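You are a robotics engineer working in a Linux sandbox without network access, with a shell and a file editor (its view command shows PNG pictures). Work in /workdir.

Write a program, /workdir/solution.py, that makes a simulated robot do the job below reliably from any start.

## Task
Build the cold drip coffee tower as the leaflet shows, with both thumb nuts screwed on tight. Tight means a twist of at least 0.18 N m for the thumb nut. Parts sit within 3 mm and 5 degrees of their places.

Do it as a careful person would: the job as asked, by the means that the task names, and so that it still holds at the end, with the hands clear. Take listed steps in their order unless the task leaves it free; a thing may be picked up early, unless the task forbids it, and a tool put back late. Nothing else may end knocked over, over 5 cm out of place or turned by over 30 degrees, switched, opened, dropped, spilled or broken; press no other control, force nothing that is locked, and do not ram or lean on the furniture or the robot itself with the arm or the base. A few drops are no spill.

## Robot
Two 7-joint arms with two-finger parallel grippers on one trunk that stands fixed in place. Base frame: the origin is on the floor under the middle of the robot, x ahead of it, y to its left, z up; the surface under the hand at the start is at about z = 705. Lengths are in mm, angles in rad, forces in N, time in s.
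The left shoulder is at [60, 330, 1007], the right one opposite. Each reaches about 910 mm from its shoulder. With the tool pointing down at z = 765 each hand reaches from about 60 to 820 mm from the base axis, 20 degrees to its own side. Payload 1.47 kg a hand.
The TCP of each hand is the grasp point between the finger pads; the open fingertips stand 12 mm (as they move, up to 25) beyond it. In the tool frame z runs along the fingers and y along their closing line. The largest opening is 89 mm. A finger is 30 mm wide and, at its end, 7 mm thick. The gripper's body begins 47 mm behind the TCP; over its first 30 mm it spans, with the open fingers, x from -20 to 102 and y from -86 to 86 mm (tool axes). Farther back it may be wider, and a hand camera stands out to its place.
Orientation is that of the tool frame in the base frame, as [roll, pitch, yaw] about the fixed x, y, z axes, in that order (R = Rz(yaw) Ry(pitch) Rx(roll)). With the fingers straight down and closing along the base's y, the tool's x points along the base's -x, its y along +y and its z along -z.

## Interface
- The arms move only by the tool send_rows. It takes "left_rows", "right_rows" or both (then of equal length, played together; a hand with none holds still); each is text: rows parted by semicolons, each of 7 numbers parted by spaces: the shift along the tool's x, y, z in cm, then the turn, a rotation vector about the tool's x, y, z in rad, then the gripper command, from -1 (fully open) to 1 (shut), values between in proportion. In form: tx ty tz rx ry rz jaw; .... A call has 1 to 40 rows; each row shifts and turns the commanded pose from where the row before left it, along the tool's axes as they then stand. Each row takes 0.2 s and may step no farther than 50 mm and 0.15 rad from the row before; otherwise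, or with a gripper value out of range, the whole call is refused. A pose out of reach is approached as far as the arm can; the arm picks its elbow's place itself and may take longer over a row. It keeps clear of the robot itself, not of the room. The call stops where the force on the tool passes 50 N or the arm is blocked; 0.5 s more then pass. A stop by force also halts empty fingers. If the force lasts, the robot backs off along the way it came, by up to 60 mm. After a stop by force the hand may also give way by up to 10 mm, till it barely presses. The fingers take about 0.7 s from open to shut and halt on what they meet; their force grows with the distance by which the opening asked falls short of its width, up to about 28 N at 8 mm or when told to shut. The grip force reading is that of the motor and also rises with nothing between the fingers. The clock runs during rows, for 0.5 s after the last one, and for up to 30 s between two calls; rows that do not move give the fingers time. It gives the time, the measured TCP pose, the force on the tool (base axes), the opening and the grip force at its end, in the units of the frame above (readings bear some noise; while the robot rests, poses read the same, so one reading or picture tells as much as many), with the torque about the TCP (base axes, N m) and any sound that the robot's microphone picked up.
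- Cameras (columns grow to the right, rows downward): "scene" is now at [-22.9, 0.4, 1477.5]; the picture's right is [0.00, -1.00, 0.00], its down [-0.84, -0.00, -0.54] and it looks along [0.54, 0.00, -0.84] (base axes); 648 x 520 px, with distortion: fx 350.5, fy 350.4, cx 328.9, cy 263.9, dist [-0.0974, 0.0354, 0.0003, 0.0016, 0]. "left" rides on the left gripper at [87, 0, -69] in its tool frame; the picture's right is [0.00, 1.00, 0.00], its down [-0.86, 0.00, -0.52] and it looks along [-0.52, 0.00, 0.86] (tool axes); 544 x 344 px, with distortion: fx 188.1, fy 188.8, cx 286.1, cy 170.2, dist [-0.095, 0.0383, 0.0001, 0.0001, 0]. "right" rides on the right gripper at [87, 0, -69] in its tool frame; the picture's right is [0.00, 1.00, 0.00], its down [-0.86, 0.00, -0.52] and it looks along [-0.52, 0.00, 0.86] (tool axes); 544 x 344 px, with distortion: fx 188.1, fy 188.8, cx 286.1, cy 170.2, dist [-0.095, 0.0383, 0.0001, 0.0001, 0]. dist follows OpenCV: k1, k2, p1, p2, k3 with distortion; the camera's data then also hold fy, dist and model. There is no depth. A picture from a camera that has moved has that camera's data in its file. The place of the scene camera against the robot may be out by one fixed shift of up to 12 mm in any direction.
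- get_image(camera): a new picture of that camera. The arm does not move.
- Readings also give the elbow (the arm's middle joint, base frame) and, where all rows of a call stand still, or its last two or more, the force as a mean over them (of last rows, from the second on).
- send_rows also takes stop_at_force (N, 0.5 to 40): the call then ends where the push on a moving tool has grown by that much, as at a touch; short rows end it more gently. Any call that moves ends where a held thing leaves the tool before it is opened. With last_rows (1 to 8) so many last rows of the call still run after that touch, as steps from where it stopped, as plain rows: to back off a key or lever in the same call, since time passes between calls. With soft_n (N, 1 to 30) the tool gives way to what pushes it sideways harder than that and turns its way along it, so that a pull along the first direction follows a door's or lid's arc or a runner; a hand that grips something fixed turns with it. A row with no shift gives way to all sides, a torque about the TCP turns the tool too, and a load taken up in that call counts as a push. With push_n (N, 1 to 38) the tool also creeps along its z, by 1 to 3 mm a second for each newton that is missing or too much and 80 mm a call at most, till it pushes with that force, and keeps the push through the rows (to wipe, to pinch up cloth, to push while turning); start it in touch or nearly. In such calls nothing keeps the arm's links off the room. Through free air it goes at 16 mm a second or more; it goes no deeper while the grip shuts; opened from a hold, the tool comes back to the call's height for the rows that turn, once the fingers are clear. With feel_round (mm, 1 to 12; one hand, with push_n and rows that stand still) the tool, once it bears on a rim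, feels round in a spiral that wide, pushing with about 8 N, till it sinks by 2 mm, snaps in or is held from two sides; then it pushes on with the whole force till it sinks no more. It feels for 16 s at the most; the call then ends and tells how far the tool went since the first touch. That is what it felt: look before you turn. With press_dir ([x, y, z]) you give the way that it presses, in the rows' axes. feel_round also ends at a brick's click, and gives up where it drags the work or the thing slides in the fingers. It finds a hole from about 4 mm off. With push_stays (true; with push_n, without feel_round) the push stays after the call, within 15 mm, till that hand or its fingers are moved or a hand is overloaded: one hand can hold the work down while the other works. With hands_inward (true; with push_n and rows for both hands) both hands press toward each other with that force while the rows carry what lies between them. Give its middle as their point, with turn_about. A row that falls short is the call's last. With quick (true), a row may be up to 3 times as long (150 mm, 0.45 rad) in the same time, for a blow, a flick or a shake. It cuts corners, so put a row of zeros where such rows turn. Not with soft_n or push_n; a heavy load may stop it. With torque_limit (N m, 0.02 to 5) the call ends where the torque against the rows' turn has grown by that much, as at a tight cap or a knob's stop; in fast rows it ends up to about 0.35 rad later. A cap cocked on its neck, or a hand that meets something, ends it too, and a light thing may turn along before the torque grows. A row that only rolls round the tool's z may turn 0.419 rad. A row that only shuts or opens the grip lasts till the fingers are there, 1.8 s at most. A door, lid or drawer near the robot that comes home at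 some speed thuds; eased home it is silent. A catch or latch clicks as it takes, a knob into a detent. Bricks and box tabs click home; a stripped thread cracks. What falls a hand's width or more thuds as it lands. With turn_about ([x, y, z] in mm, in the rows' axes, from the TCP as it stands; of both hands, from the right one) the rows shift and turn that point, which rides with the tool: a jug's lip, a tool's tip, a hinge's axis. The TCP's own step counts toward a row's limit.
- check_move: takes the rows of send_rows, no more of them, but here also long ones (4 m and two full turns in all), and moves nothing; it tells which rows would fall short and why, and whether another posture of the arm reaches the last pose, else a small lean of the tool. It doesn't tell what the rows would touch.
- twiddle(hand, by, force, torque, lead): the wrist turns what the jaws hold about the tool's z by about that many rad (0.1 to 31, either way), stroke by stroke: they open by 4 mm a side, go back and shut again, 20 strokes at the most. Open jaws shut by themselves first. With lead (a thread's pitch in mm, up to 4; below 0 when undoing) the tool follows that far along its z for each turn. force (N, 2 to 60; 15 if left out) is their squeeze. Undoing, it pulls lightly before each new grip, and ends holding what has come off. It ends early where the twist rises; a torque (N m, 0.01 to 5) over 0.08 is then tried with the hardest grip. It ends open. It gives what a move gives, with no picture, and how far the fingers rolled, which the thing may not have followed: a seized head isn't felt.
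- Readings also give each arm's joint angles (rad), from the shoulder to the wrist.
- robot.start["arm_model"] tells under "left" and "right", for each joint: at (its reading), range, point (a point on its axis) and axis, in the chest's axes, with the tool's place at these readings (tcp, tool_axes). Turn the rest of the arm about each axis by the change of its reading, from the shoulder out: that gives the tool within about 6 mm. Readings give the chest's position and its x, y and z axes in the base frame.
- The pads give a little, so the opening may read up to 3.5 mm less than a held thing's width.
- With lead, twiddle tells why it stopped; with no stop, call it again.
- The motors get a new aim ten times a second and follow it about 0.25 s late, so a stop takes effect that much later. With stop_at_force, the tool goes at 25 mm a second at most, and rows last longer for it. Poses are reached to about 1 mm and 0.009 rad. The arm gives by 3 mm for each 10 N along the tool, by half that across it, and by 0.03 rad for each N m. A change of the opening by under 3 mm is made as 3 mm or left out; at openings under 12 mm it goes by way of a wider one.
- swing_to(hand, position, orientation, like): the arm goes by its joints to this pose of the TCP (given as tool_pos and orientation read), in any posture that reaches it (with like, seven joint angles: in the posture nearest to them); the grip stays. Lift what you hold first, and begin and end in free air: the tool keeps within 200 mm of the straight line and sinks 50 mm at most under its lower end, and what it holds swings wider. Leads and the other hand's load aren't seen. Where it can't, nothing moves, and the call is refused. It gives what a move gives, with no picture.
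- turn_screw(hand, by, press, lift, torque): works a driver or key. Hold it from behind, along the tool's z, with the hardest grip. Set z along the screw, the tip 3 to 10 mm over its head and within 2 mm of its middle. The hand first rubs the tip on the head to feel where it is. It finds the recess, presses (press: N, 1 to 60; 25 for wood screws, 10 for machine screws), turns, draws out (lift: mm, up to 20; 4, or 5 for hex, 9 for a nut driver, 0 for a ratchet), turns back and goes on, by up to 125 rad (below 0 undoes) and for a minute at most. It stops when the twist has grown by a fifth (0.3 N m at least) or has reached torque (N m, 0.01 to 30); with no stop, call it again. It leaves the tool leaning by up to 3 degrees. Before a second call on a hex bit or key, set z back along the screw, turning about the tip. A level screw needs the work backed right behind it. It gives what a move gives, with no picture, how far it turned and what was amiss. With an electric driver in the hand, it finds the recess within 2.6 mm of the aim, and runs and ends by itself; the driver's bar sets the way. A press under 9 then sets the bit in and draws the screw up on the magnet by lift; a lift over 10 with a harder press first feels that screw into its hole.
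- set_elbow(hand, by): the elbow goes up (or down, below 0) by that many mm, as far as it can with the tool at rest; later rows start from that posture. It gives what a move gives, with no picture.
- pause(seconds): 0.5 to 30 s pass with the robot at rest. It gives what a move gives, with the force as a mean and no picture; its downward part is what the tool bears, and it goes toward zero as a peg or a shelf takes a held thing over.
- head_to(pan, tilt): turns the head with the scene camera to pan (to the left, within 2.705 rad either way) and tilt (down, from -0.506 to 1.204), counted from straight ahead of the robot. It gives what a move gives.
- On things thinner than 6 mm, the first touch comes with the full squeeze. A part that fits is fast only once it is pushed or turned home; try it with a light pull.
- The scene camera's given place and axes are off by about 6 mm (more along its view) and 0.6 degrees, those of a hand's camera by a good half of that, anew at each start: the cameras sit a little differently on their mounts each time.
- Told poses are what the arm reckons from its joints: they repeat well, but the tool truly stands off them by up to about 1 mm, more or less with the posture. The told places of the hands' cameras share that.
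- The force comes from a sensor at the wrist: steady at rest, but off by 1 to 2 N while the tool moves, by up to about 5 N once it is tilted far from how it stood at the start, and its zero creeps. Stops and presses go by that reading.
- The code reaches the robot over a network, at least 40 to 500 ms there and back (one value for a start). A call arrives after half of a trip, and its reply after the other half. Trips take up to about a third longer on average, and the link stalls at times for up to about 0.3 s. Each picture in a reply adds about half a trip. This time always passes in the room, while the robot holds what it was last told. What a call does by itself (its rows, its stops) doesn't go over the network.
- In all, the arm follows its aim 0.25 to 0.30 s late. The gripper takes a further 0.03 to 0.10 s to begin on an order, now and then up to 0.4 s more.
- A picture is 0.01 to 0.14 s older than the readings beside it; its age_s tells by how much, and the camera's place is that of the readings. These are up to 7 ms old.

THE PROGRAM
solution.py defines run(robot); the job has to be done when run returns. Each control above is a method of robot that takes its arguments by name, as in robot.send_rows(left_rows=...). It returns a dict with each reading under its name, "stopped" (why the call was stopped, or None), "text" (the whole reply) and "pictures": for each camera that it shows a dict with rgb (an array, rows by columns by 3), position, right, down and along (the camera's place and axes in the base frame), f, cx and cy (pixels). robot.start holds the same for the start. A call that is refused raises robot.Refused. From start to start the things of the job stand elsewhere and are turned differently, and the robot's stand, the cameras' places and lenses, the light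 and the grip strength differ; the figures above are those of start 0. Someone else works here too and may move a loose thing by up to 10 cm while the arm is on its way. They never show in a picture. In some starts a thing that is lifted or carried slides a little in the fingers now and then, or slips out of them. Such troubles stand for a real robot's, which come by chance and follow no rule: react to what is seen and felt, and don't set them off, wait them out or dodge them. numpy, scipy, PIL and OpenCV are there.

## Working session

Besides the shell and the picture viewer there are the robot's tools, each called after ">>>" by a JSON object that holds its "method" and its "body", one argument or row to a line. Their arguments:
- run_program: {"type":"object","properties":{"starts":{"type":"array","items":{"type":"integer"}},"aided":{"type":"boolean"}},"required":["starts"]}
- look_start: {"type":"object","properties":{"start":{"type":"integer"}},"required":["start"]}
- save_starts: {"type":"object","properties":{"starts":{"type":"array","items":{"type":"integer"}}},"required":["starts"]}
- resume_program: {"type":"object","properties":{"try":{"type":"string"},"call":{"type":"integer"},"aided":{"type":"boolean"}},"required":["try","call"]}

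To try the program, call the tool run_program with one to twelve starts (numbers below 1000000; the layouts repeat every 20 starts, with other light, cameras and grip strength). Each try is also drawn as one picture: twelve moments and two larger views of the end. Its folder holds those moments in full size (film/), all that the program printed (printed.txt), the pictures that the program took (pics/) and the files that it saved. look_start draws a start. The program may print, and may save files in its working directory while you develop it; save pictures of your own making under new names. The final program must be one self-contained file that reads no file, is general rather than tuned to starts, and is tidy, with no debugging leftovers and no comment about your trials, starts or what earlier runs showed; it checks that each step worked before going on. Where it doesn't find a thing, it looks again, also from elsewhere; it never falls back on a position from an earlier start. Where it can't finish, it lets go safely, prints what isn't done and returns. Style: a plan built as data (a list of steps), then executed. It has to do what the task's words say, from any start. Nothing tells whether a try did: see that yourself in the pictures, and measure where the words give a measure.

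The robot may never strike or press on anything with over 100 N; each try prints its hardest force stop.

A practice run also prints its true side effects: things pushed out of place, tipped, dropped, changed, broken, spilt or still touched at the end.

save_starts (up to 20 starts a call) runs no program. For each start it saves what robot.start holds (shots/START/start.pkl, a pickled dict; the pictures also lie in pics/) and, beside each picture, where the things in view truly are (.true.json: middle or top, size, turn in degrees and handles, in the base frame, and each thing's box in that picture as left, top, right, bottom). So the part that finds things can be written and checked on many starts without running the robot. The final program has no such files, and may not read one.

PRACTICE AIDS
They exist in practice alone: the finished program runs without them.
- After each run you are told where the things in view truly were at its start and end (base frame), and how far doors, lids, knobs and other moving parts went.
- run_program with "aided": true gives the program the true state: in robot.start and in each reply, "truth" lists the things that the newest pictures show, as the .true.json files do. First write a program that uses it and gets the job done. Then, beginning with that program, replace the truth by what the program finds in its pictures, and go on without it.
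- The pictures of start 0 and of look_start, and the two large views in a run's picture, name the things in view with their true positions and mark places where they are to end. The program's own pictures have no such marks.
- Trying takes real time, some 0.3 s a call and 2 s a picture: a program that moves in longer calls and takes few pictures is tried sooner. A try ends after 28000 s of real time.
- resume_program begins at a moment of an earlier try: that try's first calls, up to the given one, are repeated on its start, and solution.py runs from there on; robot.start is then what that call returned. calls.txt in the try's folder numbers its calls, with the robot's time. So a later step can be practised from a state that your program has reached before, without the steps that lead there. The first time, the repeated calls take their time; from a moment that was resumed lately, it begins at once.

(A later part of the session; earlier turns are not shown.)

```bash
cd /workdir; cat src/a_geom.py src/b_parts.py
```

```text
"""Builds the cold drip coffee tower of the leaflet.

Every part has a shape model. The hand cameras are calibrated on the tower's base; after that a
part is found by fitting its model's edges to pictures: where it lies, how it sits in the fingers
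and where it has been put. PLAN lists the leaflet's steps; run() works through them.
Lengths are in mm, angles in rad, forces in N.
"""
from collections import Counter
from contextlib import suppress
from copy import copy
from dataclasses import dataclass, field
from functools import cache, partial
from itertools import chain, product

import cv2
import numpy as np
from scipy.optimize import least_squares
from scipy.spatial.transform import Rotation

UP = np.array([0.0, 0.0, 1.0])
DEG = np.pi / 180
TABLE = 705.0


class Trouble(Exception):
    """A step cannot be finished."""


class Setback(Trouble):
    """A step has to be begun again."""


class OutOfReach(Setback):
    """An arm does not get to where it is sent."""


# ---------------------------------------------------------------- poses

def turn(vector):
    return Rotation.from_rotvec(np.array(vector, float)).as_matrix()


def turn_of(matrix):
    return Rotation.from_matrix(matrix).as_rotvec()


def wrap(angle, period=2 * np.pi):
    return (angle + period / 2) % period - period / 2


def norm(vectors):
    return np.linalg.norm(vectors, axis=-1)


def unit(vectors):
    return vectors / np.maximum(norm(vectors), 1e-9)[..., None]


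class Pose:
    """A frame: its origin p and its axes, the columns of R."""

    def __init__(self, p=(0, 0, 0), R=np.eye(3)):
        self.p, self.R = np.array(p, float), np.array(R, float)

    def __matmul__(self, other):
        return Pose(self.place(other.p), self.R @ other.R)

    def place(self, points):
        return np.asarray(points, float) @ self.R.T + self.p

    def local(self, points):
        return (np.asarray(points, float) - self.p) @ self.R

    def inverse(self):
        return Pose(-self.p @ self.R, self.R.T)

    def moved(self, shift, spin=(0, 0, 0)):
        return Pose(self.p + shift, turn(spin) @ self.R)

    def about(self, point, spin):
        return Pose(point + turn(spin) @ (self.p - point), turn(spin) @ self.R)

    @property
    def yaw(self):
        return np.arctan2(self.R[1, 0], self.R[0, 0])

    @property
    def tilt(self):
        return np.arccos(np.clip(self.R[2, 2], -1, 1))

    def at_height(self, z):
        return Pose((*self.p[:2], z), self.R)


def upright(p, yaw=0.0):
    return Pose(p, turn(UP * yaw))


def tool_axes(heading, pitch=0.0):
    """Fingers down, the camera toward the heading, and the fingers leaning that way by the pitch."""
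    return turn(UP * heading) @ turn([0, -pitch, 0]) @ np.diag([1.0, -1.0, -1.0])


# ---------------------------------------------------------------- shapes

class Box:
    """A block of the given width and depth about (x, y), between two heights."""

    def __init__(self, width, depth, low, high, x=0.0, y=0.0):
        self.middle = np.array([x, y, (low + high) / 2])
        self.half = np.array([width, depth, high - low]) / 2

    def distance(self, points):
        over = np.abs(points - self.middle) - self.half
        return norm(np.maximum(over, 0)) + np.minimum(over.max(-1), 0)

    def creases(self, step):
        for axis in range(3):
            count = max(5, int(2 * self.half[axis] / step))
            along = np.linspace(-1, 1, count) * max(self.half[axis] - 1.5, 0.5 * self.half[axis])
            tangent = np.eye(3)[axis]
            for a, b in ((1, 1), (1, -1), (-1, 1), (-1, -1)):
                corner = self.middle + np.roll([0, a, b], axis) * self.half
                yield corner + along[:, None] * tangent, np.tile(tangent, (count, 1))

    def outlines(self, eye, step):
        return ()


class Round:
    """A body of revolution about z; its section is a polygon of (radius, height) corners."""
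    CELL, RIM = 0.25, 4.0

    def __init__(self, *section):
        self.section = np.array(section, float)
        self.low = np.array([0, self.section[:, 1].min()]) - self.RIM
        self.high = self.section.max(0) + self.RIM
        corners = np.where(self.section[:, :1] > 0, self.section, self.section - [self.RIM, 0])
        solid = np.zeros(np.ceil((self.high - self.low) / self.CELL).astype(int)[::-1] + 1, np.uint8)
        cv2.fillPoly(solid, [np.round((corners - self.low) / self.CELL).astype(np.int32)], 1)
        outside, inside = (cv2.distanceTransform(m, cv2.DIST_L2, 5) for m in (1 - solid, solid))
        self.table = (outside - np.maximum(inside - 1, 0)) * self.CELL

    def distance(self, points):
        flat = np.stack([np.hypot(points[..., 0], points[..., 1]), points[..., 2]], -1)
        near = np.clip(flat, self.low, self.high)
        cell = np.round((near - self.low) / self.CELL).astype(int)
        return self.table[cell[..., 1], cell[..., 0]] + norm(flat - near)

    def creases(self, step):
        for radius, height in self.section[self.section[:, 0] > 0]:
            a = np.linspace(0, 2 * np.pi, max(16, int(2 * np.pi * radius / step)), endpoint=False)
            yield (np.stack([radius * np.cos(a), radius * np.sin(a), 0 * a + height], 1),
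                   np.stack([-np.sin(a), np.cos(a), 0 * a], 1))

    def outlines(self, eye, step):
        """The lines along which the eye's rays graze the walls."""
        away, facing = max(np.hypot(eye[0], eye[1]), 1e-6), np.arctan2(eye[1], eye[0])
        for (r0, z0), (r1, z1) in zip(self.section, np.roll(self.section, -1, 0)):
            if z1 - z0 < 2 or max(r0, r1) == 0:
                continue
            cosine = (r0 + (r1 - r0) * (eye[2] - z0) / (z1 - z0)) / away
            if abs(cosine) >= 1:
                continue
            count = max(3, int(np.hypot(r1 - r0, z1 - z0) / step * 1.5))
            share = (np.arange(count)[:, None] + 0.5) / count
            for a in facing + np.arccos(cosine) * np.array([-1, 1]):
                start, end = (np.array([r * np.cos(a), r * np.sin(a), z]) for r, z in ((r0, z0), (r1, z1)))
                yield start + share * (end - start), np.tile(unit(end - start), (count, 1))


def disc(radius, low, high):
    return Round((0, low), (radius, low), (radius, high), (0, high))


class Shape:
    """Solids less cuts, with the edges that a camera can see of them."""

    def __init__(self, solids, cuts=(), step=3.0):
        self.solids, self.cuts, self.step = solids, cuts, step
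        self.round = all(isinstance(body, Round) for body in solids)
        lines = [line for body in (*solids, *cuts) for line in body.creases(step)]
        points, tangents = (np.vstack(column) for column in zip(*lines))
        # A real crease has neither half nor all or none of its surroundings inside the shape.
        side = unit(np.cross(tangents, [0.3, 0.5, 0.8]))
        a = np.linspace(0, 2 * np.pi, 32, endpoint=False)[:, None, None]
        around = points + 0.9 * (np.cos(a) * side + np.sin(a) * np.cross(tangents, side))
        filled = (self.distance(around) < 0).mean(0)
        real = (abs(filled - 0.5) > 0.07) & (abs(filled - 0.5) < 0.45)
        self.points, self.tangents = points[real], tangents[real]
        self.middle = (self.points.min(0) + self.points.max(0)) / 2
        self.reach = norm(self.points - self.middle).max() + 2
        self.height = self.points[:, 2].max()
        cloud = np.random.default_rng(0).uniform(self.points.min(0), self.points.max(0), (4000, 3))
        self.core = cloud[self.distance(cloud) < -0.7][:60]

    def distance(self, points):
        gap = np.min([body.distance(points) for body in self.solids], 0)
        for cut in self.cuts:
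            gap = np.maximum(gap, 0.02 - cut.distance(points))
        return gap

    def resting(self, tip):
        """Its pose when it rests about the origin, tipped over by so many degrees."""
        tipped = Pose(R=turn([0, tip * DEG, 0]))
        return tipped.moved(-np.r_[tipped.place(self.middle)[:2], tipped.place(self.points)[:, 2].min()])

    def hides(self, points, eye, margin=-0.35):
        """Which of the points are out of the eye's sight behind this shape."""
        ways, lengths = unit(eye - points), norm(eye - points)
        along = ((self.middle - points) * ways).sum(1)
        spare = self.reach ** 2 - norm(self.middle - points) ** 2 + along ** 2
        hidden = np.zeros(len(points), bool)
        live = np.flatnonzero(spare > 0)
        half = np.sqrt(spare[live])
        at, end = np.maximum(along[live] - half, 1.0), np.minimum(along[live] + half, lengths[live])
        while len(live):
            gap = self.distance(points[live] + at[:, None] * ways[live])
            hidden[live] = (gap < margin) & (at < end)
            at = at + np.maximum(gap, 1.2)
            going = ~hidden[live] & (at < end)
            live, at, end = live[going], at[going], end[going]
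        return hidden

    def edges(self, eye):
        """Points and tangents of the creases and outlines that show from the eye."""
        lines = [(self.points, self.tangents)]
        lines += [line for body in self.solids for line in body.outlines(eye, self.step)]
        points, tangents = (np.vstack(column) for column in zip(*lines))
        shown = ~self.hides(points, eye) & (self.distance(points) < 0.5)
        return points[shown], tangents[shown]



# ---------------------------------------------------------------- the hand and the parts

def finger_reach(gap):
    """How far the fingertips stand beyond the TCP."""
    return 25 - 13 * (max(gap - 22, 0) / 67) ** 2


@cache
def hand_shape(gap, with_camera=False):
    reach = finger_reach(gap)
    fingers = [Box(32, 12, -50, reach + 1, 0, side * (gap / 2 + 7.5)) for side in (-1, 1)]
    links = [Box(26, 50, -90, reach - 36, 0, side * (gap / 2 + 22)) for side in (-1, 1)]
    camera = [Box(84, 50, -100, -55, 62)] * with_camera
    return Shape([Box(56, 108, -160, -45, 8), *fingers, *links, *camera], step=30)


@dataclass(eq=False)
class Grip:
    width: float
    point: np.ndarray       # where the pads take the part,
    tool: Pose              # and the tool's pose, both in the part's frame


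def grips(width, height, past, *pitches, along=0.0):
    """Grips at a height, with the fingertips reaching `past` it and the hand leaning by each pitch (degrees)."""
    point, leans = np.array([along, 0, height]), [tool_axes(0, pitch * DEG) for pitch in pitches]
    return [Grip(width, point, Pose(point - axes[:, 2] * (finger_reach(width) - past), axes)) for axes in leans]


@dataclass(eq=False)
class Kind:
    """What is known of a sort of part. Its origin is the middle of its underside."""
    shape: Shape
    tone: tuple             # mean and spread of red/green, blue/green and lightness, against the base's grey
    spread: tuple
    grips: list             # the best first; those from the side serve for a part that has toppled
    period: float = 0.0     # the turn that leaves it the same; 0 if it is round
    lean: float = 0.002     # how far it may lean where it is laid out
    tips: tuple = (0, 90)   # the tilts at which it can come to rest, degrees
    stands: bool = True     # whether it can be stood on the bare table
    shifts: tuple = ()      # grips that serve only to lay it somewhere else
    sinks: tuple = (0, 3, 6, 9)     # the slides down the pads that the hand's camera can tell apart


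def shelf(outer, inner, hole):
    return Shape([Box(176, 32, 0, 12), disc(outer, 0, 12)],
                 [disc(inner, 0, 12), Box(hole, hole, 0, 12, -70), Box(hole, hole, 0, 12, 70)])


def stopper(flange, plug, mouth, hole):
    return Shape([Round((hole, 0), (plug, 0), (plug, 7), (flange, 7), (flange, 20), (mouth, 20), (hole, 7))])


BASE = Kind(Shape([Box(200, 124, 0, 24)],
                  [disc(42.5, 19, 24), Box(15.5, 15.5, 9, 24, -70), Box(15.5, 15.5, 9, 24, 70)]),
            (0, 0, 0), (.08, .08, .35), [], np.pi)
LONG_POST = Kind(Shape([Box(24, 24, 14, 139), Box(14.2, 14.2, 0, 164.5)]),
                 (.33, -.28, -.42), (.1, .08, .35),
                 grips(24, 122, 14, 0, 15, 25) + grips(24, 120, 4, 70, 90, -65) + grips(24, 90, 4, 70, -65) + grips(24, 45, 8, 90, -90),
                 np.pi / 2, .01, stands=False, sinks=range(0, 31, 3))
SHORT_POST = Kind(Shape([Box(24, 24, 0, 85), disc(4, 85, 107)]),
                  (.28, -.27, -.52), (.1, .08, .35),
                  grips(24, 66, 14, 0, 15, 25) + grips(24, 62, 4, 70, 90, -65) + grips(24, 30, 8, 90, -90), np.pi / 2,
                  sinks=range(0, 31, 3))
CUP_SHELF = Kind(shelf(39, 27.5, 15.5), (.27, -.19, -.1), (.09, .06, .35),
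                 grips(32, 12, 10, 0, along=56), np.pi, .15, (0,))
FLASK_SHELF = Kind(shelf(36, 24.5, 10), (.08, -.17, .65), (.06, .08, .3),
                   grips(32, 12, 10, 0, along=53), np.pi, .15, (0,))
NUT = Kind(Shape([Round((0, 0), (13, 0), (13, 15.8), (11, 18), (0, 18))], step=2),
           (.21, -.74, .05), (.12, .2, .6), grips(26, 18, 12, 0),
           shifts=grips(26, 17.8, 5.5, 66) + grips(26, 9, 9, 90, -90) + grips(26, 0.2, 5.5, -114))
JUG = Kind(Shape([Round((0, 0), (41, 0), (41, 45), (26, 63), (26, 80), (23.7, 80), (23.7, 60), (0, 60))]),
           (-.07, -.01, .5), (.06, .04, .4), grips(52, 80.5, 12, 30, 40, 20) + grips(52, 81, 10, 70, 90, 55))
FLASK = Kind(Shape([Round((0, 0), (23.5, 0), (23.5, 20), (41, 35), (41, 70), (26, 88), (26, 104), (23.7, 104),
                          (23.7, 84), (0, 84))]),
             (-.07, -.01, .5), (.06, .04, .4), grips(52, 105, 12, 30, 40, 20) + grips(52, 105, 10, 70, 90, 55),
             tips=(0, 62, 90), shifts=grips(47, 8, 10, 110, -110, 130))
CUP = Kind(Shape([Round((0, 0), (26.5, 0), (26.5, 30), (31, 30), (31, 35), (26.5, 35), (26.5, 64), (23.7, 64),
                        (23.7, 4), (0, 4))]),
           (-.01, -.05, -.4), (.1, .07, .45), grips(53, 55, 12, 30, 40, 20) + grips(53, 55, 10, 70, 90, 55),
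           tips=(0, 82, 98), shifts=grips(53, 8, 10, 90, -90, 120) + grips(62, 32, 10, 90, -90))
FUNNEL = Kind(stopper(27, 22.5, 17.5, 4.5), (-.01, -.01, -.55), (.06, .05, .3), grips(54, 18.5, 9, 30, 40, 20), tips=(0,))
CUP_LID = Kind(stopper(27.4, 22.5, 18, 4), (.02, -.05, .72), (.05, .05, .3), grips(55, 18.5, 9, 30, 40, 20), tips=(0,))
FLASK_LID = Kind(stopper(26.9, 22.5, 11.8, 11.8), (.66, -.22, -.05), (.14, .08, .4), grips(54, 18.5, 9, 30, 40, 20), tips=(0,))
SIEVE = Kind(Shape([Round((0, 0), (21.6, 0), (21.6, 4.5), (2.8, 4.5), (2.8, 36), (7, 36), (7, 50), (0, 50))], step=2),
             (0, -.02, .05), (.07, .05, .5), grips(14, 50, 9, 0, 8),
             tips=(0, 108), shifts=grips(14, 29.5, 2.2, 72) + grips(14, 43, 4, 108, -108), sinks=())
NEEDLE = Kind(Shape([Round((0, 0), (3, 4), (3, 114), (7, 114), (7, 132), (0, 132))], step=2),
              (.12, -.5, 0), (.14, .3, .5), grips(14, 126, 10, 30, 40, 20) + grips(14, 126, 4, 90, -90),
              lean=.02, tips=(0, 88), stands=False, shifts=grips(6, 85, 2, 88, -88) + grips(6, 45, 2, 88, -88), sinks=(0,))
```

```bash
cd /workdir; cat src/f_bench.py
```

```text
# ---------------------------------------------------------------- the bench

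FOUND = 0.22        # the score from which a fit counts
ASKEW = 0.15        # how far a part may lean where it has fallen
STILL = [.3, .3, .15, .003, .003, .005]     # how far the fit of a part that has stayed put may stray
SAME_HEIGHT = [1, 1, .1, 1, 1, 1]           # narrows a fit's slack, since one view hardly tells the height
# Views of the base for calibration: heading, pitch (degrees), and the TCP from the base's foot (ahead, outward, up).
BASE_VIEWS = [(0, 25, (-50, 30, 250)), (0, 0, (-70, 100, 200)), (-80, 0, (-30, 30, 200)), (0, 0, (-60, 0, 300)),
              (0, 10, (-10, -70, 200)), (80, 0, (-20, 10, 210)), (0, 20, (-20, 0, 150))]
# Views of the parts on either side, likewise, and those for a second search.
SIDE_VIEWS = [(0, 25, (-50, 210, 245)), (0, 25, (-70, 400, 255)), (0, 25, (-140, 300, 270))]
MORE_VIEWS = [(0, 10, (-120, 100, 300)), (0, 10, (-100, 330, 300)), (0, 30, (-20, 300, 330))]


def slack_of(lean):
    """How far the fit of a loose part may stray, if it may lean so far."""
    return np.array([8, 8, 1.5 + 15 * lean, lean, lean, .2])


@dataclass(eq=False)
class Part:
    name: str
    kind: Kind
    pose: Pose = None
    views: list = field(default_factory=list)       # the latest views of it at this place
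    placed: bool = False
    failed: list = field(default_factory=list)      # the arms and grips that did not do with it
    missed: np.ndarray = None                       # where it was lost from sight
    stood: Pose = None                              # where it was laid out

    def lose(self):
        self.missed, self.pose, self.views, self.placed = self.middle, None, [], False

    @property
    def middle(self):
        return self.pose.place(self.kind.shape.middle)

    @property
    def top(self):
        return self.pose.place(self.kind.shape.points)[:, 2].max()

    @property
    def slack(self):
        return slack_of(self.kind.lean if self.pose.tilt < 3 * DEG else ASKEW)


class Bench:
    """The arms, the parts and what is known of where they are."""

    def __init__(self, robot, parts):
        self.robot, self.arms = robot, [Arm(robot, "left"), Arm(robot, "right")]
        self.base = Part("tower base", BASE, placed=True)
        self.parts = {part.name: part for part in (self.base, *parts)}
        self.active = None

    def known(self, but=()):
        return [part for part in self.parts.values() if part.pose and part not in but]

    def look(self, arm):
        view = arm.look()
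        if arm.holds:
            arm.holds.pose = arm.pose @ arm.held
        view.masks += [(part.kind.shape, part.pose) for part in self.known()]
        return view

    # ---- getting about

    def home(self, arm):
        middle = self.base.pose.p[1] if self.base.pose else 0.0
        return Pose([380, middle + arm.outward * 400, 1090], tool_axes(0, 10 * DEG))

    def use(self, arm):
        """Sends the other arm out of the way."""
        if self.active not in (arm, None):
            self.travel(self.active, self.home(self.active))
            self.active.swing(self.home(self.active))
        self.active = arm

    def passes(self, arm, tool):
        """Whether the hand and its load, at this pose, are well above all that stands near."""
        points = tool.place(hand_shape(round(arm.gap), True).points)
        if arm.holds:
            points = np.vstack([points, (tool @ arm.held).place(arm.holds.kind.shape.points)])
        return points[:, 2].min() > TABLE + 70 and not any(
            (norm((points - part.middle)[points[:, 2] < part.top + 20, :2]) < part.kind.shape.reach + 50).any()
            for part in self.known([arm.holds]))

    def travel(self, arm, goal):
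        """Up, across above all that stands near the way, and down."""
        start = arm.pose
        swings = arm.cramped or (awkward(start) or awkward(goal)) and norm(turn_of(goal.R @ start.R.T)) > 30 * DEG
        arm.cramped = False
        for height in np.arange(TABLE, TABLE + 620, 15):
            up, over = (end.at_height(max(end.p[2], height)) for end in (start, goal))
            if self.passes(arm, up) and self.passes(arm, over):
                way = [pose.moved(UP * -30) for pose in arm.arc(up, over, 16)] if swings else line(up, over, 16)
                if way and all(self.passes(arm, pose) for pose in way[1:-1]):
                    break
        else:
            raise OutOfReach(f"the {arm.side} arm finds no free way")
        if height > start.p[2]:
            try:
                arm.go(up)
            except OutOfReach:
                arm.go(up.moved(60 * unit(self.home(arm).at_height(height).p - up.p)))
        if swings:
            arm.swing(over)
        else:
            arm.go(over)
        if height > goal.p[2]:
            arm.go(goal, 30)

    def visit(self, arm, station):
        """Goes to a place to look from: higher where the tower is in the way, and no farther than the arm gets."""
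        while not self.passes(arm, station):
            station = station.moved(UP * 15)
        with suppress(OutOfReach):
            self.travel(arm, station)

    def clearance(self, tool, gap, but):
        """The room between the hand and the parts."""
        hand = hand_shape(round(gap), True)
        corners, room = tool.place(hand.points), 100.0
        for part in self.known(but):
            if norm(part.middle - tool.place(hand.middle)) < hand.reach + part.kind.shape.reach + 20:
                room = min(room, part.kind.shape.distance(part.pose.local(corners)).min(),
                           hand.distance(tool.local(part.pose.place(part.kind.shape.points))).min())
        return room

    def reaches(self, arm, tool, but):
        """Whether the arm gets to this pose with its wrist and forearm clear of the table and the parts."""
        angles = arm.posture(tool)
        if angles is None:
            return False
        elbow, wrist, _, flange = arm.forward(angles)[2][3:]
        spine = np.vstack([np.linspace(elbow, wrist, 6), flange, tool.place(UP * -190)])
        passing = np.maximum(wrist - arm.shoulder, [-np.inf, -np.inf, 0])      # the wrist's way up, by the shoulder
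        return norm(passing) > FOLDED and spine[:, 2].min() > TABLE + 85 and all(
            part.kind.shape.distance(part.pose.local(spine)).min() > 65 for part in self.known(but))

    # ---- the first survey

    def spot_base(self):
        for head in (None, (0.0, 1.0), (0.3, 0.85), (-0.3, 0.85)):
            if head:
                self.robot.head_to(pan=head[0], tilt=head[1])
            view = View(self.robot.get_image(camera="scene")["pictures"]["scene"])
            fits = candidates(BASE, [view], (500, 0, TABLE + 5), (230, 320), [10, 10, 8, .01, .01, .1], count=6)
            if fits and fits[0].score > 0.3:
                return upright((*fits[0].pose.p[:2], TABLE), fits[0].pose.yaw)
        raise Trouble("the tower base is not to be seen")

    def views_from(self, arm, stations):
        self.use(arm)
        views = []
        for heading, pitch, (ahead, outward, up) in stations:
            place = self.base.pose.p + [ahead, outward * arm.outward, up]
            place[0] = max(place[0], 300)
            self.visit(arm, Pose(place, tool_axes(heading * DEG, pitch * DEG)))
            views.append(arm.look())
        return views

    def survey(self):
        """Calibrates both hand cameras on the base and finds all parts."""
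        self.use(None)
        for arm in self.arms:
            arm.swing(self.home(arm))
        self.base.pose = self.spot_base()
        view_sets = [self.views_from(arm, BASE_VIEWS + SIDE_VIEWS) for arm in self.arms]
        pose, mounts, share = calibrate_on(self.base.pose, [views[:len(BASE_VIEWS)] for views in view_sets])
        if share < 0.85:
            raise Setback("the pictures of the base do not agree")
        self.base.pose = pose
        top = np.array([(x, y, 24) for x in (-88, -55, 55, 88) for y in (-45, -25, 25, 45)])
        for arm, views, arm.mount in zip(self.arms, view_sets, mounts):
            for view in views:
                view.camera = view.told @ arm.mount
            arm.grey = np.median(np.vstack([view.colours(view.project(pose.place(top)))[view.sees(top, BASE.shape, pose)]
                                            for view in views]), 0)
            for view in views:
                view.grey = arm.grey
        self.identify([(views[len(BASE_VIEWS):], self.side_of(arm), 280) for arm, views in zip(self.arms, view_sets)])
        if len(self.known()) < len(self.parts):
            self.scan(MORE_VIEWS)

    def side_of(self, arm):
        return 460, self.base.pose.p[1] + arm.outward * 270

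    def scan(self, stations, fallen=False):
        self.identify([(self.views_from(arm, stations), self.side_of(arm), 280) for arm in self.arms], fallen)

    def free(self, part, pose):
        """Whether the part may be at this pose: near the table, and not where another one is."""
        points = pose.place(part.kind.shape.core)
        return (-6 < pose.place(part.kind.shape.points)[:, 2].min() - self.base.pose.p[2] < 28 and
                all((other.kind.shape.distance(other.pose.local(points)) < 0).mean() < 0.15
                    and norm(other.middle - pose.place(part.kind.shape.middle)) > 20 for other in self.known([part])))

    def search(self, part, views, middle, half, count, fallen=False):
        """Fits of the part about a place, the best first. One that has fallen may lie anyhow."""
        kind, fits = part.kind, []
        floor = self.base.pose.p[2] + (10 if kind.period == np.pi else 4)
        for tip in kind.tips if fallen else (0,):
            fits += candidates(kind, views, (*middle[:2], floor), (half, half), slack_of(ASKEW if tip else kind.lean), count, tip)
        fits = sorted((fit for fit in fits if self.free(part, fit.pose)), key=lambda fit: -fit.score)
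        for index, fit in enumerate(fits[:4]):
            if fit.score > 0.1 and (fallen or kind.lean >= ASKEW):
                level = fit.pose.tilt < 3 * DEG and kind.lean < ASKEW
                askew = leaning(kind, views, fit, slack_of(ASKEW)) if level and kind.shape.height > 100 else fit
                askew = polished(kind, views, askew, slack_of(ASKEW))
                gain = (1.15 if askew.pose.tilt > 3 * DEG else 1.3) if level else 0
                if askew.score > gain * fit.score and askew.pose.tilt < 130 * DEG:
                    fits[index] = askew
        for fit in fits if fallen else ():
            fit.score *= min(1.0, 1.6 * fit.count / max(other.count + 1 for other in fits))     # mostly hidden
            if fit.pose.tilt > 45 * DEG:        # the long edges of a lying part suit any rim
                fit.score *= min(1.0, 1.2 * fit.crosswise)
        return sorted(fits, key=lambda fit: -fit.score)

    def identify(self, regions, fallen=False):
        """Gives each missing part the best fit of its kind that no other part has taken.
        A region is a list of views, its middle and half its width."""
        missing = [part for part in self.parts.values() if not part.pose]
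        offers = [(fit, kind, views) for views, middle, half in regions
                  for kind, part in {part.kind: part for part in missing}.items()
                  for fit in self.search(part, views, middle, half, 4, fallen)]
        for fit, kind, views in sorted(offers, key=lambda offer: -offer[0].score):
            part = next((part for part in missing if part.kind is kind and not part.pose), None)
            if part and fit.score > FOUND + 0.05 and self.free(part, fit.pose):
                part.pose, part.views = fit.pose, list(views)
                part.stood = part.stood if fallen else fit.pose
        for views, _, _ in regions:
            for view in views:
                view.masks[1:] = [(part.kind.shape, part.pose) for part in self.known()]

    # ---- keeping track

    def stays(self, part, view):
        """Whether the view shows a loose part where it was, and nothing more like it nearby."""
        fit = judged(part.kind, [view], part.pose, part.slack * SAME_HEIGHT)
        return fit.score > 0.15 and norm(fit.pose.place(part.kind.shape.middle) - part.middle) < 7 and not any(
            norm(other.pose.p - fit.pose.p) > 6 and other.score > max(1.2 * fit.score, FOUND) and other.count > fit.count / 2
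            for other in self.search(part, [view], part.middle, 115, 2))

    @staticmethod
    def shows_bore(part, view):
        """Whether the end of a nut that is taken for its closed top has a dark middle."""
        face = part.pose.place(UP * part.kind.shape.height + [np.zeros(3), *(8 * turn(UP * way)[0] for way in range(6))])
        middle, *ring = view.colours(view.project(face))[:, 0]
        return unit(view.camera.p - face[0]) @ part.pose.R[:, 2] > 0.5 and middle < 0.6 * np.median(ring)

    def track(self, part, view):
        """Sets a loose part's pose right by one more view."""
        part.views = part.views[-4:] + [view]
        part.pose = refine(part.kind.shape, part.views, part.pose, part.slack * SAME_HEIGHT).pose

    def look_round(self, arm, place):
        """Views of a place from three sides."""
        height, views = max(place[2] + 130, TABLE + 240), []
        arm.move(arm.pose.at_height(max(arm.pose.p[2], height)))
        for ahead, aside in ((-30, 70), (-30, -70), (-110, 0)):
            self.visit(arm, Pose([max(place[0] + ahead, 300), place[1] + aside, height], tool_axes(0, 20 * DEG)))
            views.append(self.look(arm))
        return views

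    def find_again(self, part):
        """Looks for a part where it was lost, and for the neighbours that it may have upset; then all over the table."""
        if part.missed is not None:
            arm, near = self.active, np.r_[part.missed[:2], TABLE]
            arm.open_to(max(arm.gap, arm.grip.width + 16))
            views = self.look_round(arm, near)
            doubted = {other: other.pose for other in self.known()
                       if not other.placed and norm((other.middle - near)[:2]) < 150
                       and judged(other.kind, views, other.pose, other.slack).score < FOUND}
            for other in doubted:
                other.pose = None
            self.identify([(views, near, 200)], fallen=True)
            for other, pose in doubted.items():
                other.pose = other.pose or pose
        for stations in (SIDE_VIEWS, MORE_VIEWS):
            if not part.pose:
                self.scan(stations, fallen=True)
        if not part.pose:
            raise Trouble(f"the {part.name} is not to be found")

    def base_stays(self, arm, view):
        """Whether the tower stands where it stood, as far as the view tells. If not, the arm looks round for it."""
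        fit = refine(BASE.shape, [view], self.base.pose, STILL)
        if fit.score > 0.4 or fit.count < 80:
            return True
        old, views = self.base.pose, self.look_round(arm, self.base.middle)
        fits = candidates(BASE, views, old.p, (130, 130), [8, 8, .3, .002, .002, .15], count=2)
        if fits and fits[0].score > 1.3 * judged(BASE, views, old, STILL).score:
            moved = upright(fits[0].pose.p, old.yaw + wrap(fits[0].pose.yaw - old.yaw, np.pi)) @ old.inverse()
            for part in self.known():
                if part.placed:
                    part.pose, part.views = moved @ part.pose, []
        return False
```

```bash
cd /workdir; cat src/g_job.py
```

```text
# ---------------------------------------------------------------- the job

@dataclass
class Step:
    name: str
    kind: Kind
    onto: tuple             # the part that takes it, or the two that it spans
    seat: tuple             # where its underside ends, in their frame
    depth: float            # how far it goes in or on
    ending: str = "seat"    # "seat", "drop" (the fingers cannot follow it all the way) or "screw"
    push: float = 3.0       # the force that it is lowered with
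    slant: float = 0.0      # how far its gripped end dips, so that its holes find their pins one after the other


PLAN = [
    Step("drip jug", JUG, ("tower base",), (0, 0, 19), 5),
    Step("jug funnel", FUNNEL, ("drip jug",), (0, 0, 73), 7),
    Step("first long post", LONG_POST, ("tower base",), (-70, 0, 10), 14, push=7),
    Step("second long post", LONG_POST, ("tower base",), (70, 0, 10), 14, push=7),
    Step("cup shelf", CUP_SHELF, ("first long post", "second long post"), (0, 0, 139), 26),
    Step("grounds cup", CUP, ("cup shelf",), (0, 0, -18), 30),
    Step("sieve disc", SIEVE, ("grounds cup",), (0, 0, 4), 60, "drop"),
    Step("cup lid", CUP_LID, ("grounds cup",), (0, 0, 57), 7),
    Step("first short post", SHORT_POST, ("first long post",), (0, 0, 151), 14, push=7),
    Step("second short post", SHORT_POST, ("second long post",), (0, 0, 151), 14, push=7),
    Step("flask shelf", FLASK_SHELF, ("first short post", "second short post"), (0, 0, 85), 22, slant=2 * DEG),
    Step("first thumb nut", NUT, ("first short post",), (0, 0, 97), 10, "screw"),
    Step("second thumb nut", NUT, ("second short post",), (0, 0, 97), 10, "screw"),
    Step("water flask", FLASK, ("flask shelf",), (0, 0, -9), 21),
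    Step("valve needle", NEEDLE, ("water flask",), (0, 0, 4), 100),
    Step("flask lid", FLASK_LID, ("water flask",), (0, 0, 97), 36),
]

THREAD, LEAD = 8.0, 1.25        # how far a nut runs down, in all and in one turn
ATTEMPTS = 10                   # for each step
# Where to try in turn, about the place that the pictures give.
ASIDE = sorted(((x, y) for x in range(-4, 5) for y in range(-4, 5) if np.hypot(x, y) < (2.5 if (x + y) % 2 else 4.1)),
               key=lambda way: np.hypot(*way))
# Free places on the table, from the base's foot.
SPOTS = [(-120, 0), (-130, 50), (-130, -50), (130, 0), (130, -50), (-170, 0)]


class Builder(Bench):
    def __init__(self, robot):
        super().__init__(robot, [Part(step.name, step.kind) for step in PLAN])

    def seat_of(self, step):
        hosts = [self.parts[name].pose for name in step.onto]
        places = [host.place(step.seat) for host in hosts]
        across = places[-1] - places[0]
        return upright(np.mean(places, 0), np.arctan2(across[1], across[0]) if len(hosts) > 1 else hosts[0].yaw)

    # ---- choosing a hand and a grip

    def stance(self, arm, part, grip, pose, rise):
        """Of the turns of this pose that leave the part the same, the one that suits the arm best; and its cost."""
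        best, way = (np.inf, None), pose.p - arm.shoulder
        floor = min(pose.place(part.kind.shape.points)[:, 2].min(), self.base.pose.p[2] + 4)
        # The hand is meant to come close to the parts of the tower that stand on this pose's axis.
        near = [part] + [other for other in self.known() if other.placed and norm((other.pose.p - pose.p)[:2]) < 10]
        for spin in np.arange(0, 2 * np.pi - 0.01, part.kind.period or 15 * DEG):
            turned = pose @ upright((0, 0, 0), spin)
            tool = turned @ grip.tool
            heading = np.arctan2(tool.R[0, 1], -tool.R[1, 1])
            cost = 3 * abs(wrap(heading - 0.6 * np.arctan2(way[1], way[0]))) + 20 * abs(tool.R[2, 1])
            if cost >= best[0] or tool.place(hand_shape(round(grip.width), True).points)[:, 2].min() < floor:
                continue
            room = min(self.clearance(backed_off(tool, up), grip.width + 14, near) for up in (0, 25, 50, 80, 150, 220))
            cost += max(0.0, 16 - room) if room > 0 else np.inf
            if cost < best[0] and all(self.reaches(arm, tool.moved(UP * up), near) for up in (0, rise)):
                best = cost, turned
        return best

    def choose(self, part, grips, start, goal, rise):
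        """The arm, the grip, and the part's pose as it is taken, that get it best from the start to the goal."""
        options = []
        for (rank, grip), arm in product(enumerate(grips), self.arms):
            cost = 3 * rank + norm(start.p - arm.shoulder) / 50 + 12 * part.failed.count(grip) + 4 * part.failed.count(arm)
            if all(cost < option[0] for option in options):
                to_take, taken = self.stance(arm, part, grip, start, 80)
                to_put, put = self.stance(arm, part, grip, goal, rise) if taken else (np.inf, None)
                options += [(cost + to_take + to_put, arm, grip, taken)] * bool(put)
        return min(options, key=lambda option: option[0])[1:] if options else None

    def choose_for(self, step, start):
        return self.choose(self.parts[step.name], step.kind.grips, start, self.seat_of(step), step.depth + 45)

    # ---- picking up

    def pick(self, part, arm, grip, taken):
        """Comes down on the part in three stages, with a look after each, and lifts it."""
        part.pose = taken
        over = part.top - taken.place(grip.point)[2] + 28
        self.use(arm)
        arm.grip = grip
        for up in (over + 70, over, 0):
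            goal = backed_off(part.pose @ grip.tool, up)
            if up > over:
                self.travel(arm, goal)
                arm.open_to(grip.width + 16)
            elif arm.move(goal, 5, stop_at_force=6):
                if arm.pose.p[2] > goal.p[2] + 4:
                    part.failed += [arm, grip]
                    part.lose()
                    raise Setback(f"the hand met something on its way to the {part.name}")
                arm.shift(UP * 2)
            view = self.look(arm)
            if up and not self.stays(part, view):
                part.lose()
                raise Setback(f"the {part.name} was not where it had been")
            self.track(part, view)
            if part.kind is NUT and self.shows_bore(part, view):
                part.pose = part.pose @ Pose(UP * NUT.shape.height, turn([np.pi, 0, 0]))
                raise Setback(f"the {part.name} lies the other way round")
        arm.open_to(0)
        if abs(arm.gap - grip.width) > 3.5:
            part.failed += [arm, grip]
            part.lose()
            raise Setback(f"the fingers did not close on the {part.name}")
        arm.holds, arm.held = part, self.squared(part.kind, grip, arm.pose.inverse() @ part.pose)
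        view = self.look(arm).within(arm.pose)
        arm.held = refine(part.kind.shape, [view], arm.held, STILL, spans=(2, 1.5, 1.5)).pose
        arm.origin, arm.outline = arm.pose @ arm.held, as_seen(part.kind.shape, view, arm.held)
        arm.go(arm.pose.moved(UP * 25), 8)

    @staticmethod
    def squared(kind, grip, held):
        """The pose in the tool frame after the closing pads have set the part square and midway between them."""
        pads = held.R[:, 1] if kind.period else unit(np.array([0, -1, 0]) + held.R[1, 2] * held.R[:, 2])
        squared = held.moved(0, np.cross(pads, [0, -1, 0]))
        squared.p += held.place(grip.point) * [1, 0, 1] - squared.place(grip.point)
        return squared

    def see_held(self, arm, view):
        """Measures how the part sits in the fingers, where it may have slid or swung since the last look."""
        part, view = arm.holds, view.within(arm.pose)
        down, pads = -arm.pose.R[2], arm.held.place(arm.grip.point)
        slack = [.7, .3, 1.7 if len(part.kind.sinks) > 1 else .2, .003, .02, .005]
        slid = [arm.held.about(pads, [0, swing, 0]).moved(down * sink) for sink in part.kind.sinks for swing in (0, -.06, .06)]
        fits = [refine(arm.outline, [view], pose, slack, spans=(3, 2, 1.5, 1.5), axes=arm.held.R) for pose in slid]
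        for fit in fits:
            fit.score /= 1.07 + 3.5 * norm(turn_of(fit.pose.R @ arm.held.R.T))
        still = Fit(arm.held, refine(arm.outline, [view], arm.held, STILL, spans=(2, 1.5, 1.5)).score)
        arm.held = max([still, *fits], key=lambda fit: fit.score).pose
        part.pose = arm.pose @ arm.held

    def set_down(self, arm, pose):
        self.travel(arm, pose.moved(UP * 75) @ arm.held.inverse())
        self.see_held(arm, self.look(arm))
        arm.go(pose.moved(UP * 70) @ arm.held.inverse())
        self.lower(arm, pose, -8, 1.5)
        self.release(arm)

    def spots_for(self, part):
        """The poses in which the part could be set down, clear of all others."""
        kind, places = part.kind, [self.base.pose.p + [ahead, aside, 0] for ahead, aside in SPOTS]
        if kind.stands and part.stood:
            places.insert(0, part.stood.p)
        spots = [upright(place, yaw * DEG) @ kind.shape.resting(tip) for tip in kind.tips if tip or kind.stands
                 for place in places for yaw in ((90, -90, 180, 0) if tip else (90,))]
        return [spot for spot in spots if all(
            other.kind.shape.distance(other.pose.local(spot.place(kind.shape.points))).min() > 25
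            for other in self.known([part]))]

    def relay(self, part, step):
        """Sets a part down so that it can be taken to its place from there, or else so that it can be set down so."""
        grips, spots = [*part.kind.grips, *part.kind.shifts], self.spots_for(part)
        good = [spot for spot in spots if self.choose_for(step, spot)]
        fair = (spot for spot in spots if any(self.choose(part, grips, spot, goal, 75) for goal in good[:2]))
        for spot in chain(good, fair):
            choice = self.choose(part, grips, part.pose, spot, 75)
            if choice:
                arm, grip, _ = choice
                put = self.stance(arm, part, grip, spot, 75)[1]
                self.pick(part, *choice)
                return self.set_down(arm, put)
        raise Trouble(f"the {step.name} is out of reach")

    def fetch(self, step):
        part = self.parts[step.name]
        if not part.pose:
            self.find_again(part)
        for _ in range(3):
            choice = self.choose_for(step, part.pose)
            if choice:
                return self.pick(part, *choice)
            self.relay(part, step)
        raise Setback(f"the {step.name} lies badly")

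    # ---- putting in place

    def see_hosts(self, step, view):
        for name in step.onto:
            host = self.parts[name]
            host.views = host.views[-2:] + [view]
            host.pose = refine(host.kind.shape, host.views, host.pose, [2, 2, .3, .003, .003, .02], spans=(3, 2, 1.5, 1.5)).pose

    def aim(self, arm, step, yaw, up):
        """The tool's pose that holds the part `up` above its seat."""
        seat = self.seat_of(step)
        yaw = yaw + (wrap(seat.yaw - yaw, step.kind.period) if step.kind.period else 0)
        return upright(seat.p + UP * up, yaw) @ Pose(R=turn([0, step.slant, 0])) @ arm.held.inverse()

    def line_up(self, arm, target):
        """Shifts the held part's underside to the target, as nearly as the arm's steps allow."""
        for _ in range(3):
            miss = target - (arm.pose @ arm.held).p
            if abs(miss[:2]).max() < 0.6 and abs(miss[2]) < 1.5:
                break
            if arm.shift(np.round(miss), 2, stop_at_force=3):
                break

    def bring(self, arm, step):
        """Carries the part to just above its place, and sets the aim right by three looks."""
        put = self.stance(arm, arm.holds, arm.grip, self.seat_of(step), step.depth + 45)[1]
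        if not put:
            raise Setback(f"the place of the {step.name} is out of reach")
        back = put.R[:, 0] * (0 if step.kind.period or awkward(arm.grip.tool) else -70)     # for a sight of the host
        self.travel(arm, self.aim(arm, step, put.yaw, step.depth + 45).moved(back))
        view = self.look(arm)
        if not self.base_stays(arm, view):
            self.travel(arm, self.aim(arm, step, put.yaw, step.depth + 45).moved(back))
            view = self.look(arm)
        for up in (step.depth + 20, step.depth + 8 + 70 * step.slant, None):
            self.see_held(arm, view)
            self.see_hosts(step, view)
            if up:
                goal = self.aim(arm, step, put.yaw, up)
                arm.go(goal.at_height(max(arm.pose.p[2], goal.p[2])))
                if arm.move(arm.pose.at_height(goal.p[2]), 5, stop_at_force=6):
                    arm.shift(UP * 3)
                view = self.look(arm)

    def height_over(self, arm, seat):
        return (arm.pose @ arm.held).p[2] - seat.p[2]

    def lower(self, arm, seat, to, step, force=3):
        return arm.shift(UP * (to - self.height_over(arm, seat)), step, stop_at_force=force)

    def unswing(self, arm, step):
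        """A shelf swings in the fingers when its far end is held up. Turns it back about that end."""
        self.see_held(arm, self.look(arm))
        pose = arm.holds.pose
        swung = -np.arcsin(pose.R[2, 0]) - step.slant
        if swung > 0.7 * DEG:
            arm.move(pose.about(pose.place([-70, 0, 0]), pose.R[:, 1] * -swung) @ arm.held.inverse(), 2, stop_at_force=6)

    def insert(self, arm, step):
        """Lowers the part by feel. Where it bears on a rim, it is lifted a little and tried a little aside."""
        seat, end, home = self.seat_of(step), -5.0, min(step.depth / 2, 4.0) + 50 * step.slant
        if step.ending == "drop":       # only the thin ends of the fingers fit into the host
            tips = arm.pose.place(UP * finger_reach(arm.gap))[2] + 7
            end = self.height_over(arm, seat) - (tips - self.parts[step.onto[0]].top)
            home = end + 4.5
        middle, height, tries = seat.p, step.depth, 0
        while tries < len(ASIDE):
            self.line_up(arm, np.r_[middle[:2] + ASIDE[tries], seat.p[2] + height + 3])
            self.lower(arm, seat, end, 1.0, step.push)
            if len(step.onto) > 1:
                self.unswing(arm, step)
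            reached, tries = self.height_over(arm, seat), tries + 1
            if reached < home or step.ending == "screw":
                return
            if reached < height - 3.5:
                middle, height, tries = (arm.pose @ arm.held).p, reached, 1
            if tries >= 9 and reached < np.clip(step.depth / 6, 6.5, step.depth - 3):     # home, but slid in the fingers
                return
            height = max(height, reached)
            arm.shift(UP * (height + 3 - reached), 3)
            self.see_held(arm, self.look(arm))
        raise Setback(f"the {step.name} does not go into its place")

    def level(self, arm, step):
        pose = arm.pose @ arm.held
        arm.move(upright((*pose.p[:2], self.seat_of(step).p[2]), pose.yaw) @ arm.held.inverse(), 0.3, stop_at_force=step.push)

    def release(self, arm, spare=10):
        part, arm.holds = arm.holds, None
        part.pose, part.views = arm.pose @ arm.held, []
        arm.open_to(arm.grip.width + spare)
        arm.go(arm.pose.moved(UP * 45), 10)

    def screw(self, arm, step):
        """Runs the nut down stroke by stroke, squares the post that it has dragged round, and tightens it.
        Tells whether it got tight."""
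        middle, floor, left = (arm.pose @ arm.held).p[:2], self.seat_of(step).p[2], THREAD

        def regrip(heading):
            arm.open_to(arm.grip.width + 8)
            arm.roll(arm.pose.yaw - heading, 0.4)
            arm.held = arm.grip.tool.inverse()
            arm.move(upright((*middle, floor + max(left, 0)), heading) @ arm.grip.tool)
            arm.open_to(0)

        for _ in range(26):
            heading = arm.pose.yaw
            hard = arm.roll(heading + 1.3, 0.25, torque_limit=0.08)
            if hard and left < 3:
                break
            if hard:        # cocked on the thread
                arm.roll(-1.0, 0.2)
            left -= (heading - arm.pose.yaw) / (2 * np.pi) * LEAD
            regrip(1.3)
        else:
            return False
        left = 0
        regrip(-0.7)
        arm.roll(-1.4, 0.1)                         # the post follows to the other end of its play
        arm.roll(0.04, 0.03)                        # and back to the middle,
        arm.send([np.zeros(6)] * 5, push_n=5)       # where a push holds it
        arm.roll(2.0, 0.1, push_n=5, torque_limit=0.1)
        for limit in (0.25, 0.25, 0.22, 0.2):
            regrip(0.5)
            if arm.roll(1.0, 0.08, torque_limit=limit):
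                return True
        return False

    def confirm(self, arm, step):
        """Looks whether the part sits in its place; if in doubt, from three sides more."""
        part, seat, slack = self.parts[step.name], self.seat_of(step), [2, 2, .5, .005, .005, .05]
        part.pose, part.placed = upright((*part.pose.p[:2], seat.p[2]), part.pose.yaw), True

        def astray(fit):
            off = fit.pose.p - seat.p
            return fit.score > FOUND and (norm(off[:2]) > 4.5 or off[2] > 3.5 or fit.pose.tilt > 6 * DEG)

        arm.open_to(WIDEST)
        part.views = [self.look(arm)]
        for last in (False, True):
            seated = best = judged(part.kind, part.views, part.pose, slack)
            if step.ending != "drop":       # too little shows of a part that lies deep in its host
                best = polished(part.kind, part.views, seated, [4, 4, 4, .1, .1, .1])
            amiss = astray(best) and (astray(seated) or best.score > 1.25 * seated.score)
            if not amiss and refine(part.kind.shape, part.views, seated.pose, STILL).score > 0.15:
                part.pose = seated.pose
                return
            if not last:
                part.views += self.look_round(arm, part.middle)
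        if amiss:
            part.pose, part.placed = best.pose, False
            raise (Setback if step.ending == "seat" else Trouble)(f"the {step.name} does not sit in its place")
        print(f"the {step.name} went home by feel, but the pictures do not show it clearly")

    def perform(self, step, attempt):
        arm, anew = self.active, self.active.holds and attempt % 2 == 0
        if anew or arm.cramped:         # another grip may do better
            self.parts[step.name].failed += [arm, arm.grip]
        if anew:
            self.set_down(arm, arm.origin)
        if not arm.holds:
            self.fetch(step)
        arm = self.active
        self.bring(arm, step)
        self.insert(arm, step)
        if step.slant:
            self.level(arm, step)
        loose = step.ending == "screw" and not self.screw(arm, step)
        self.release(arm, 4 if step.ending == "drop" else 10)
        if loose:
            raise Trouble(f"the {step.name} could not be made tight")
        self.confirm(arm, step)

    def withdraw(self):
        """Puts back what is still held and takes the hand out of the way."""
        if self.active and self.active.holds:
            self.set_down(self.active, self.active.origin)
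        self.use(None)

    def persist(self, title, action):
        """Runs action(attempt) until it meets no setback."""
        for attempt in range(ATTEMPTS):
            try:
                return action(attempt)
            except (Setback, self.robot.Refused) as setback:
                print(f"{title}: {setback}")
        raise Trouble(f"{title}: no success in {ATTEMPTS} attempts")


def run(robot):
    builder = Builder(robot)
    try:
        builder.persist("survey", lambda attempt: builder.survey())
        for step in PLAN:
            builder.persist(step.name, partial(builder.perform, step))
        print("The tower is built.")
    except Trouble as trouble:
        print(f"Stopped: {trouble}. Not in place:", ", ".join(p.name for p in builder.parts.values() if not p.placed))
    try:
        builder.persist("withdrawing", lambda attempt: builder.withdraw())
    except Trouble as trouble:
        print(f"Stopped: {trouble}. The hands may not be clear.")
```

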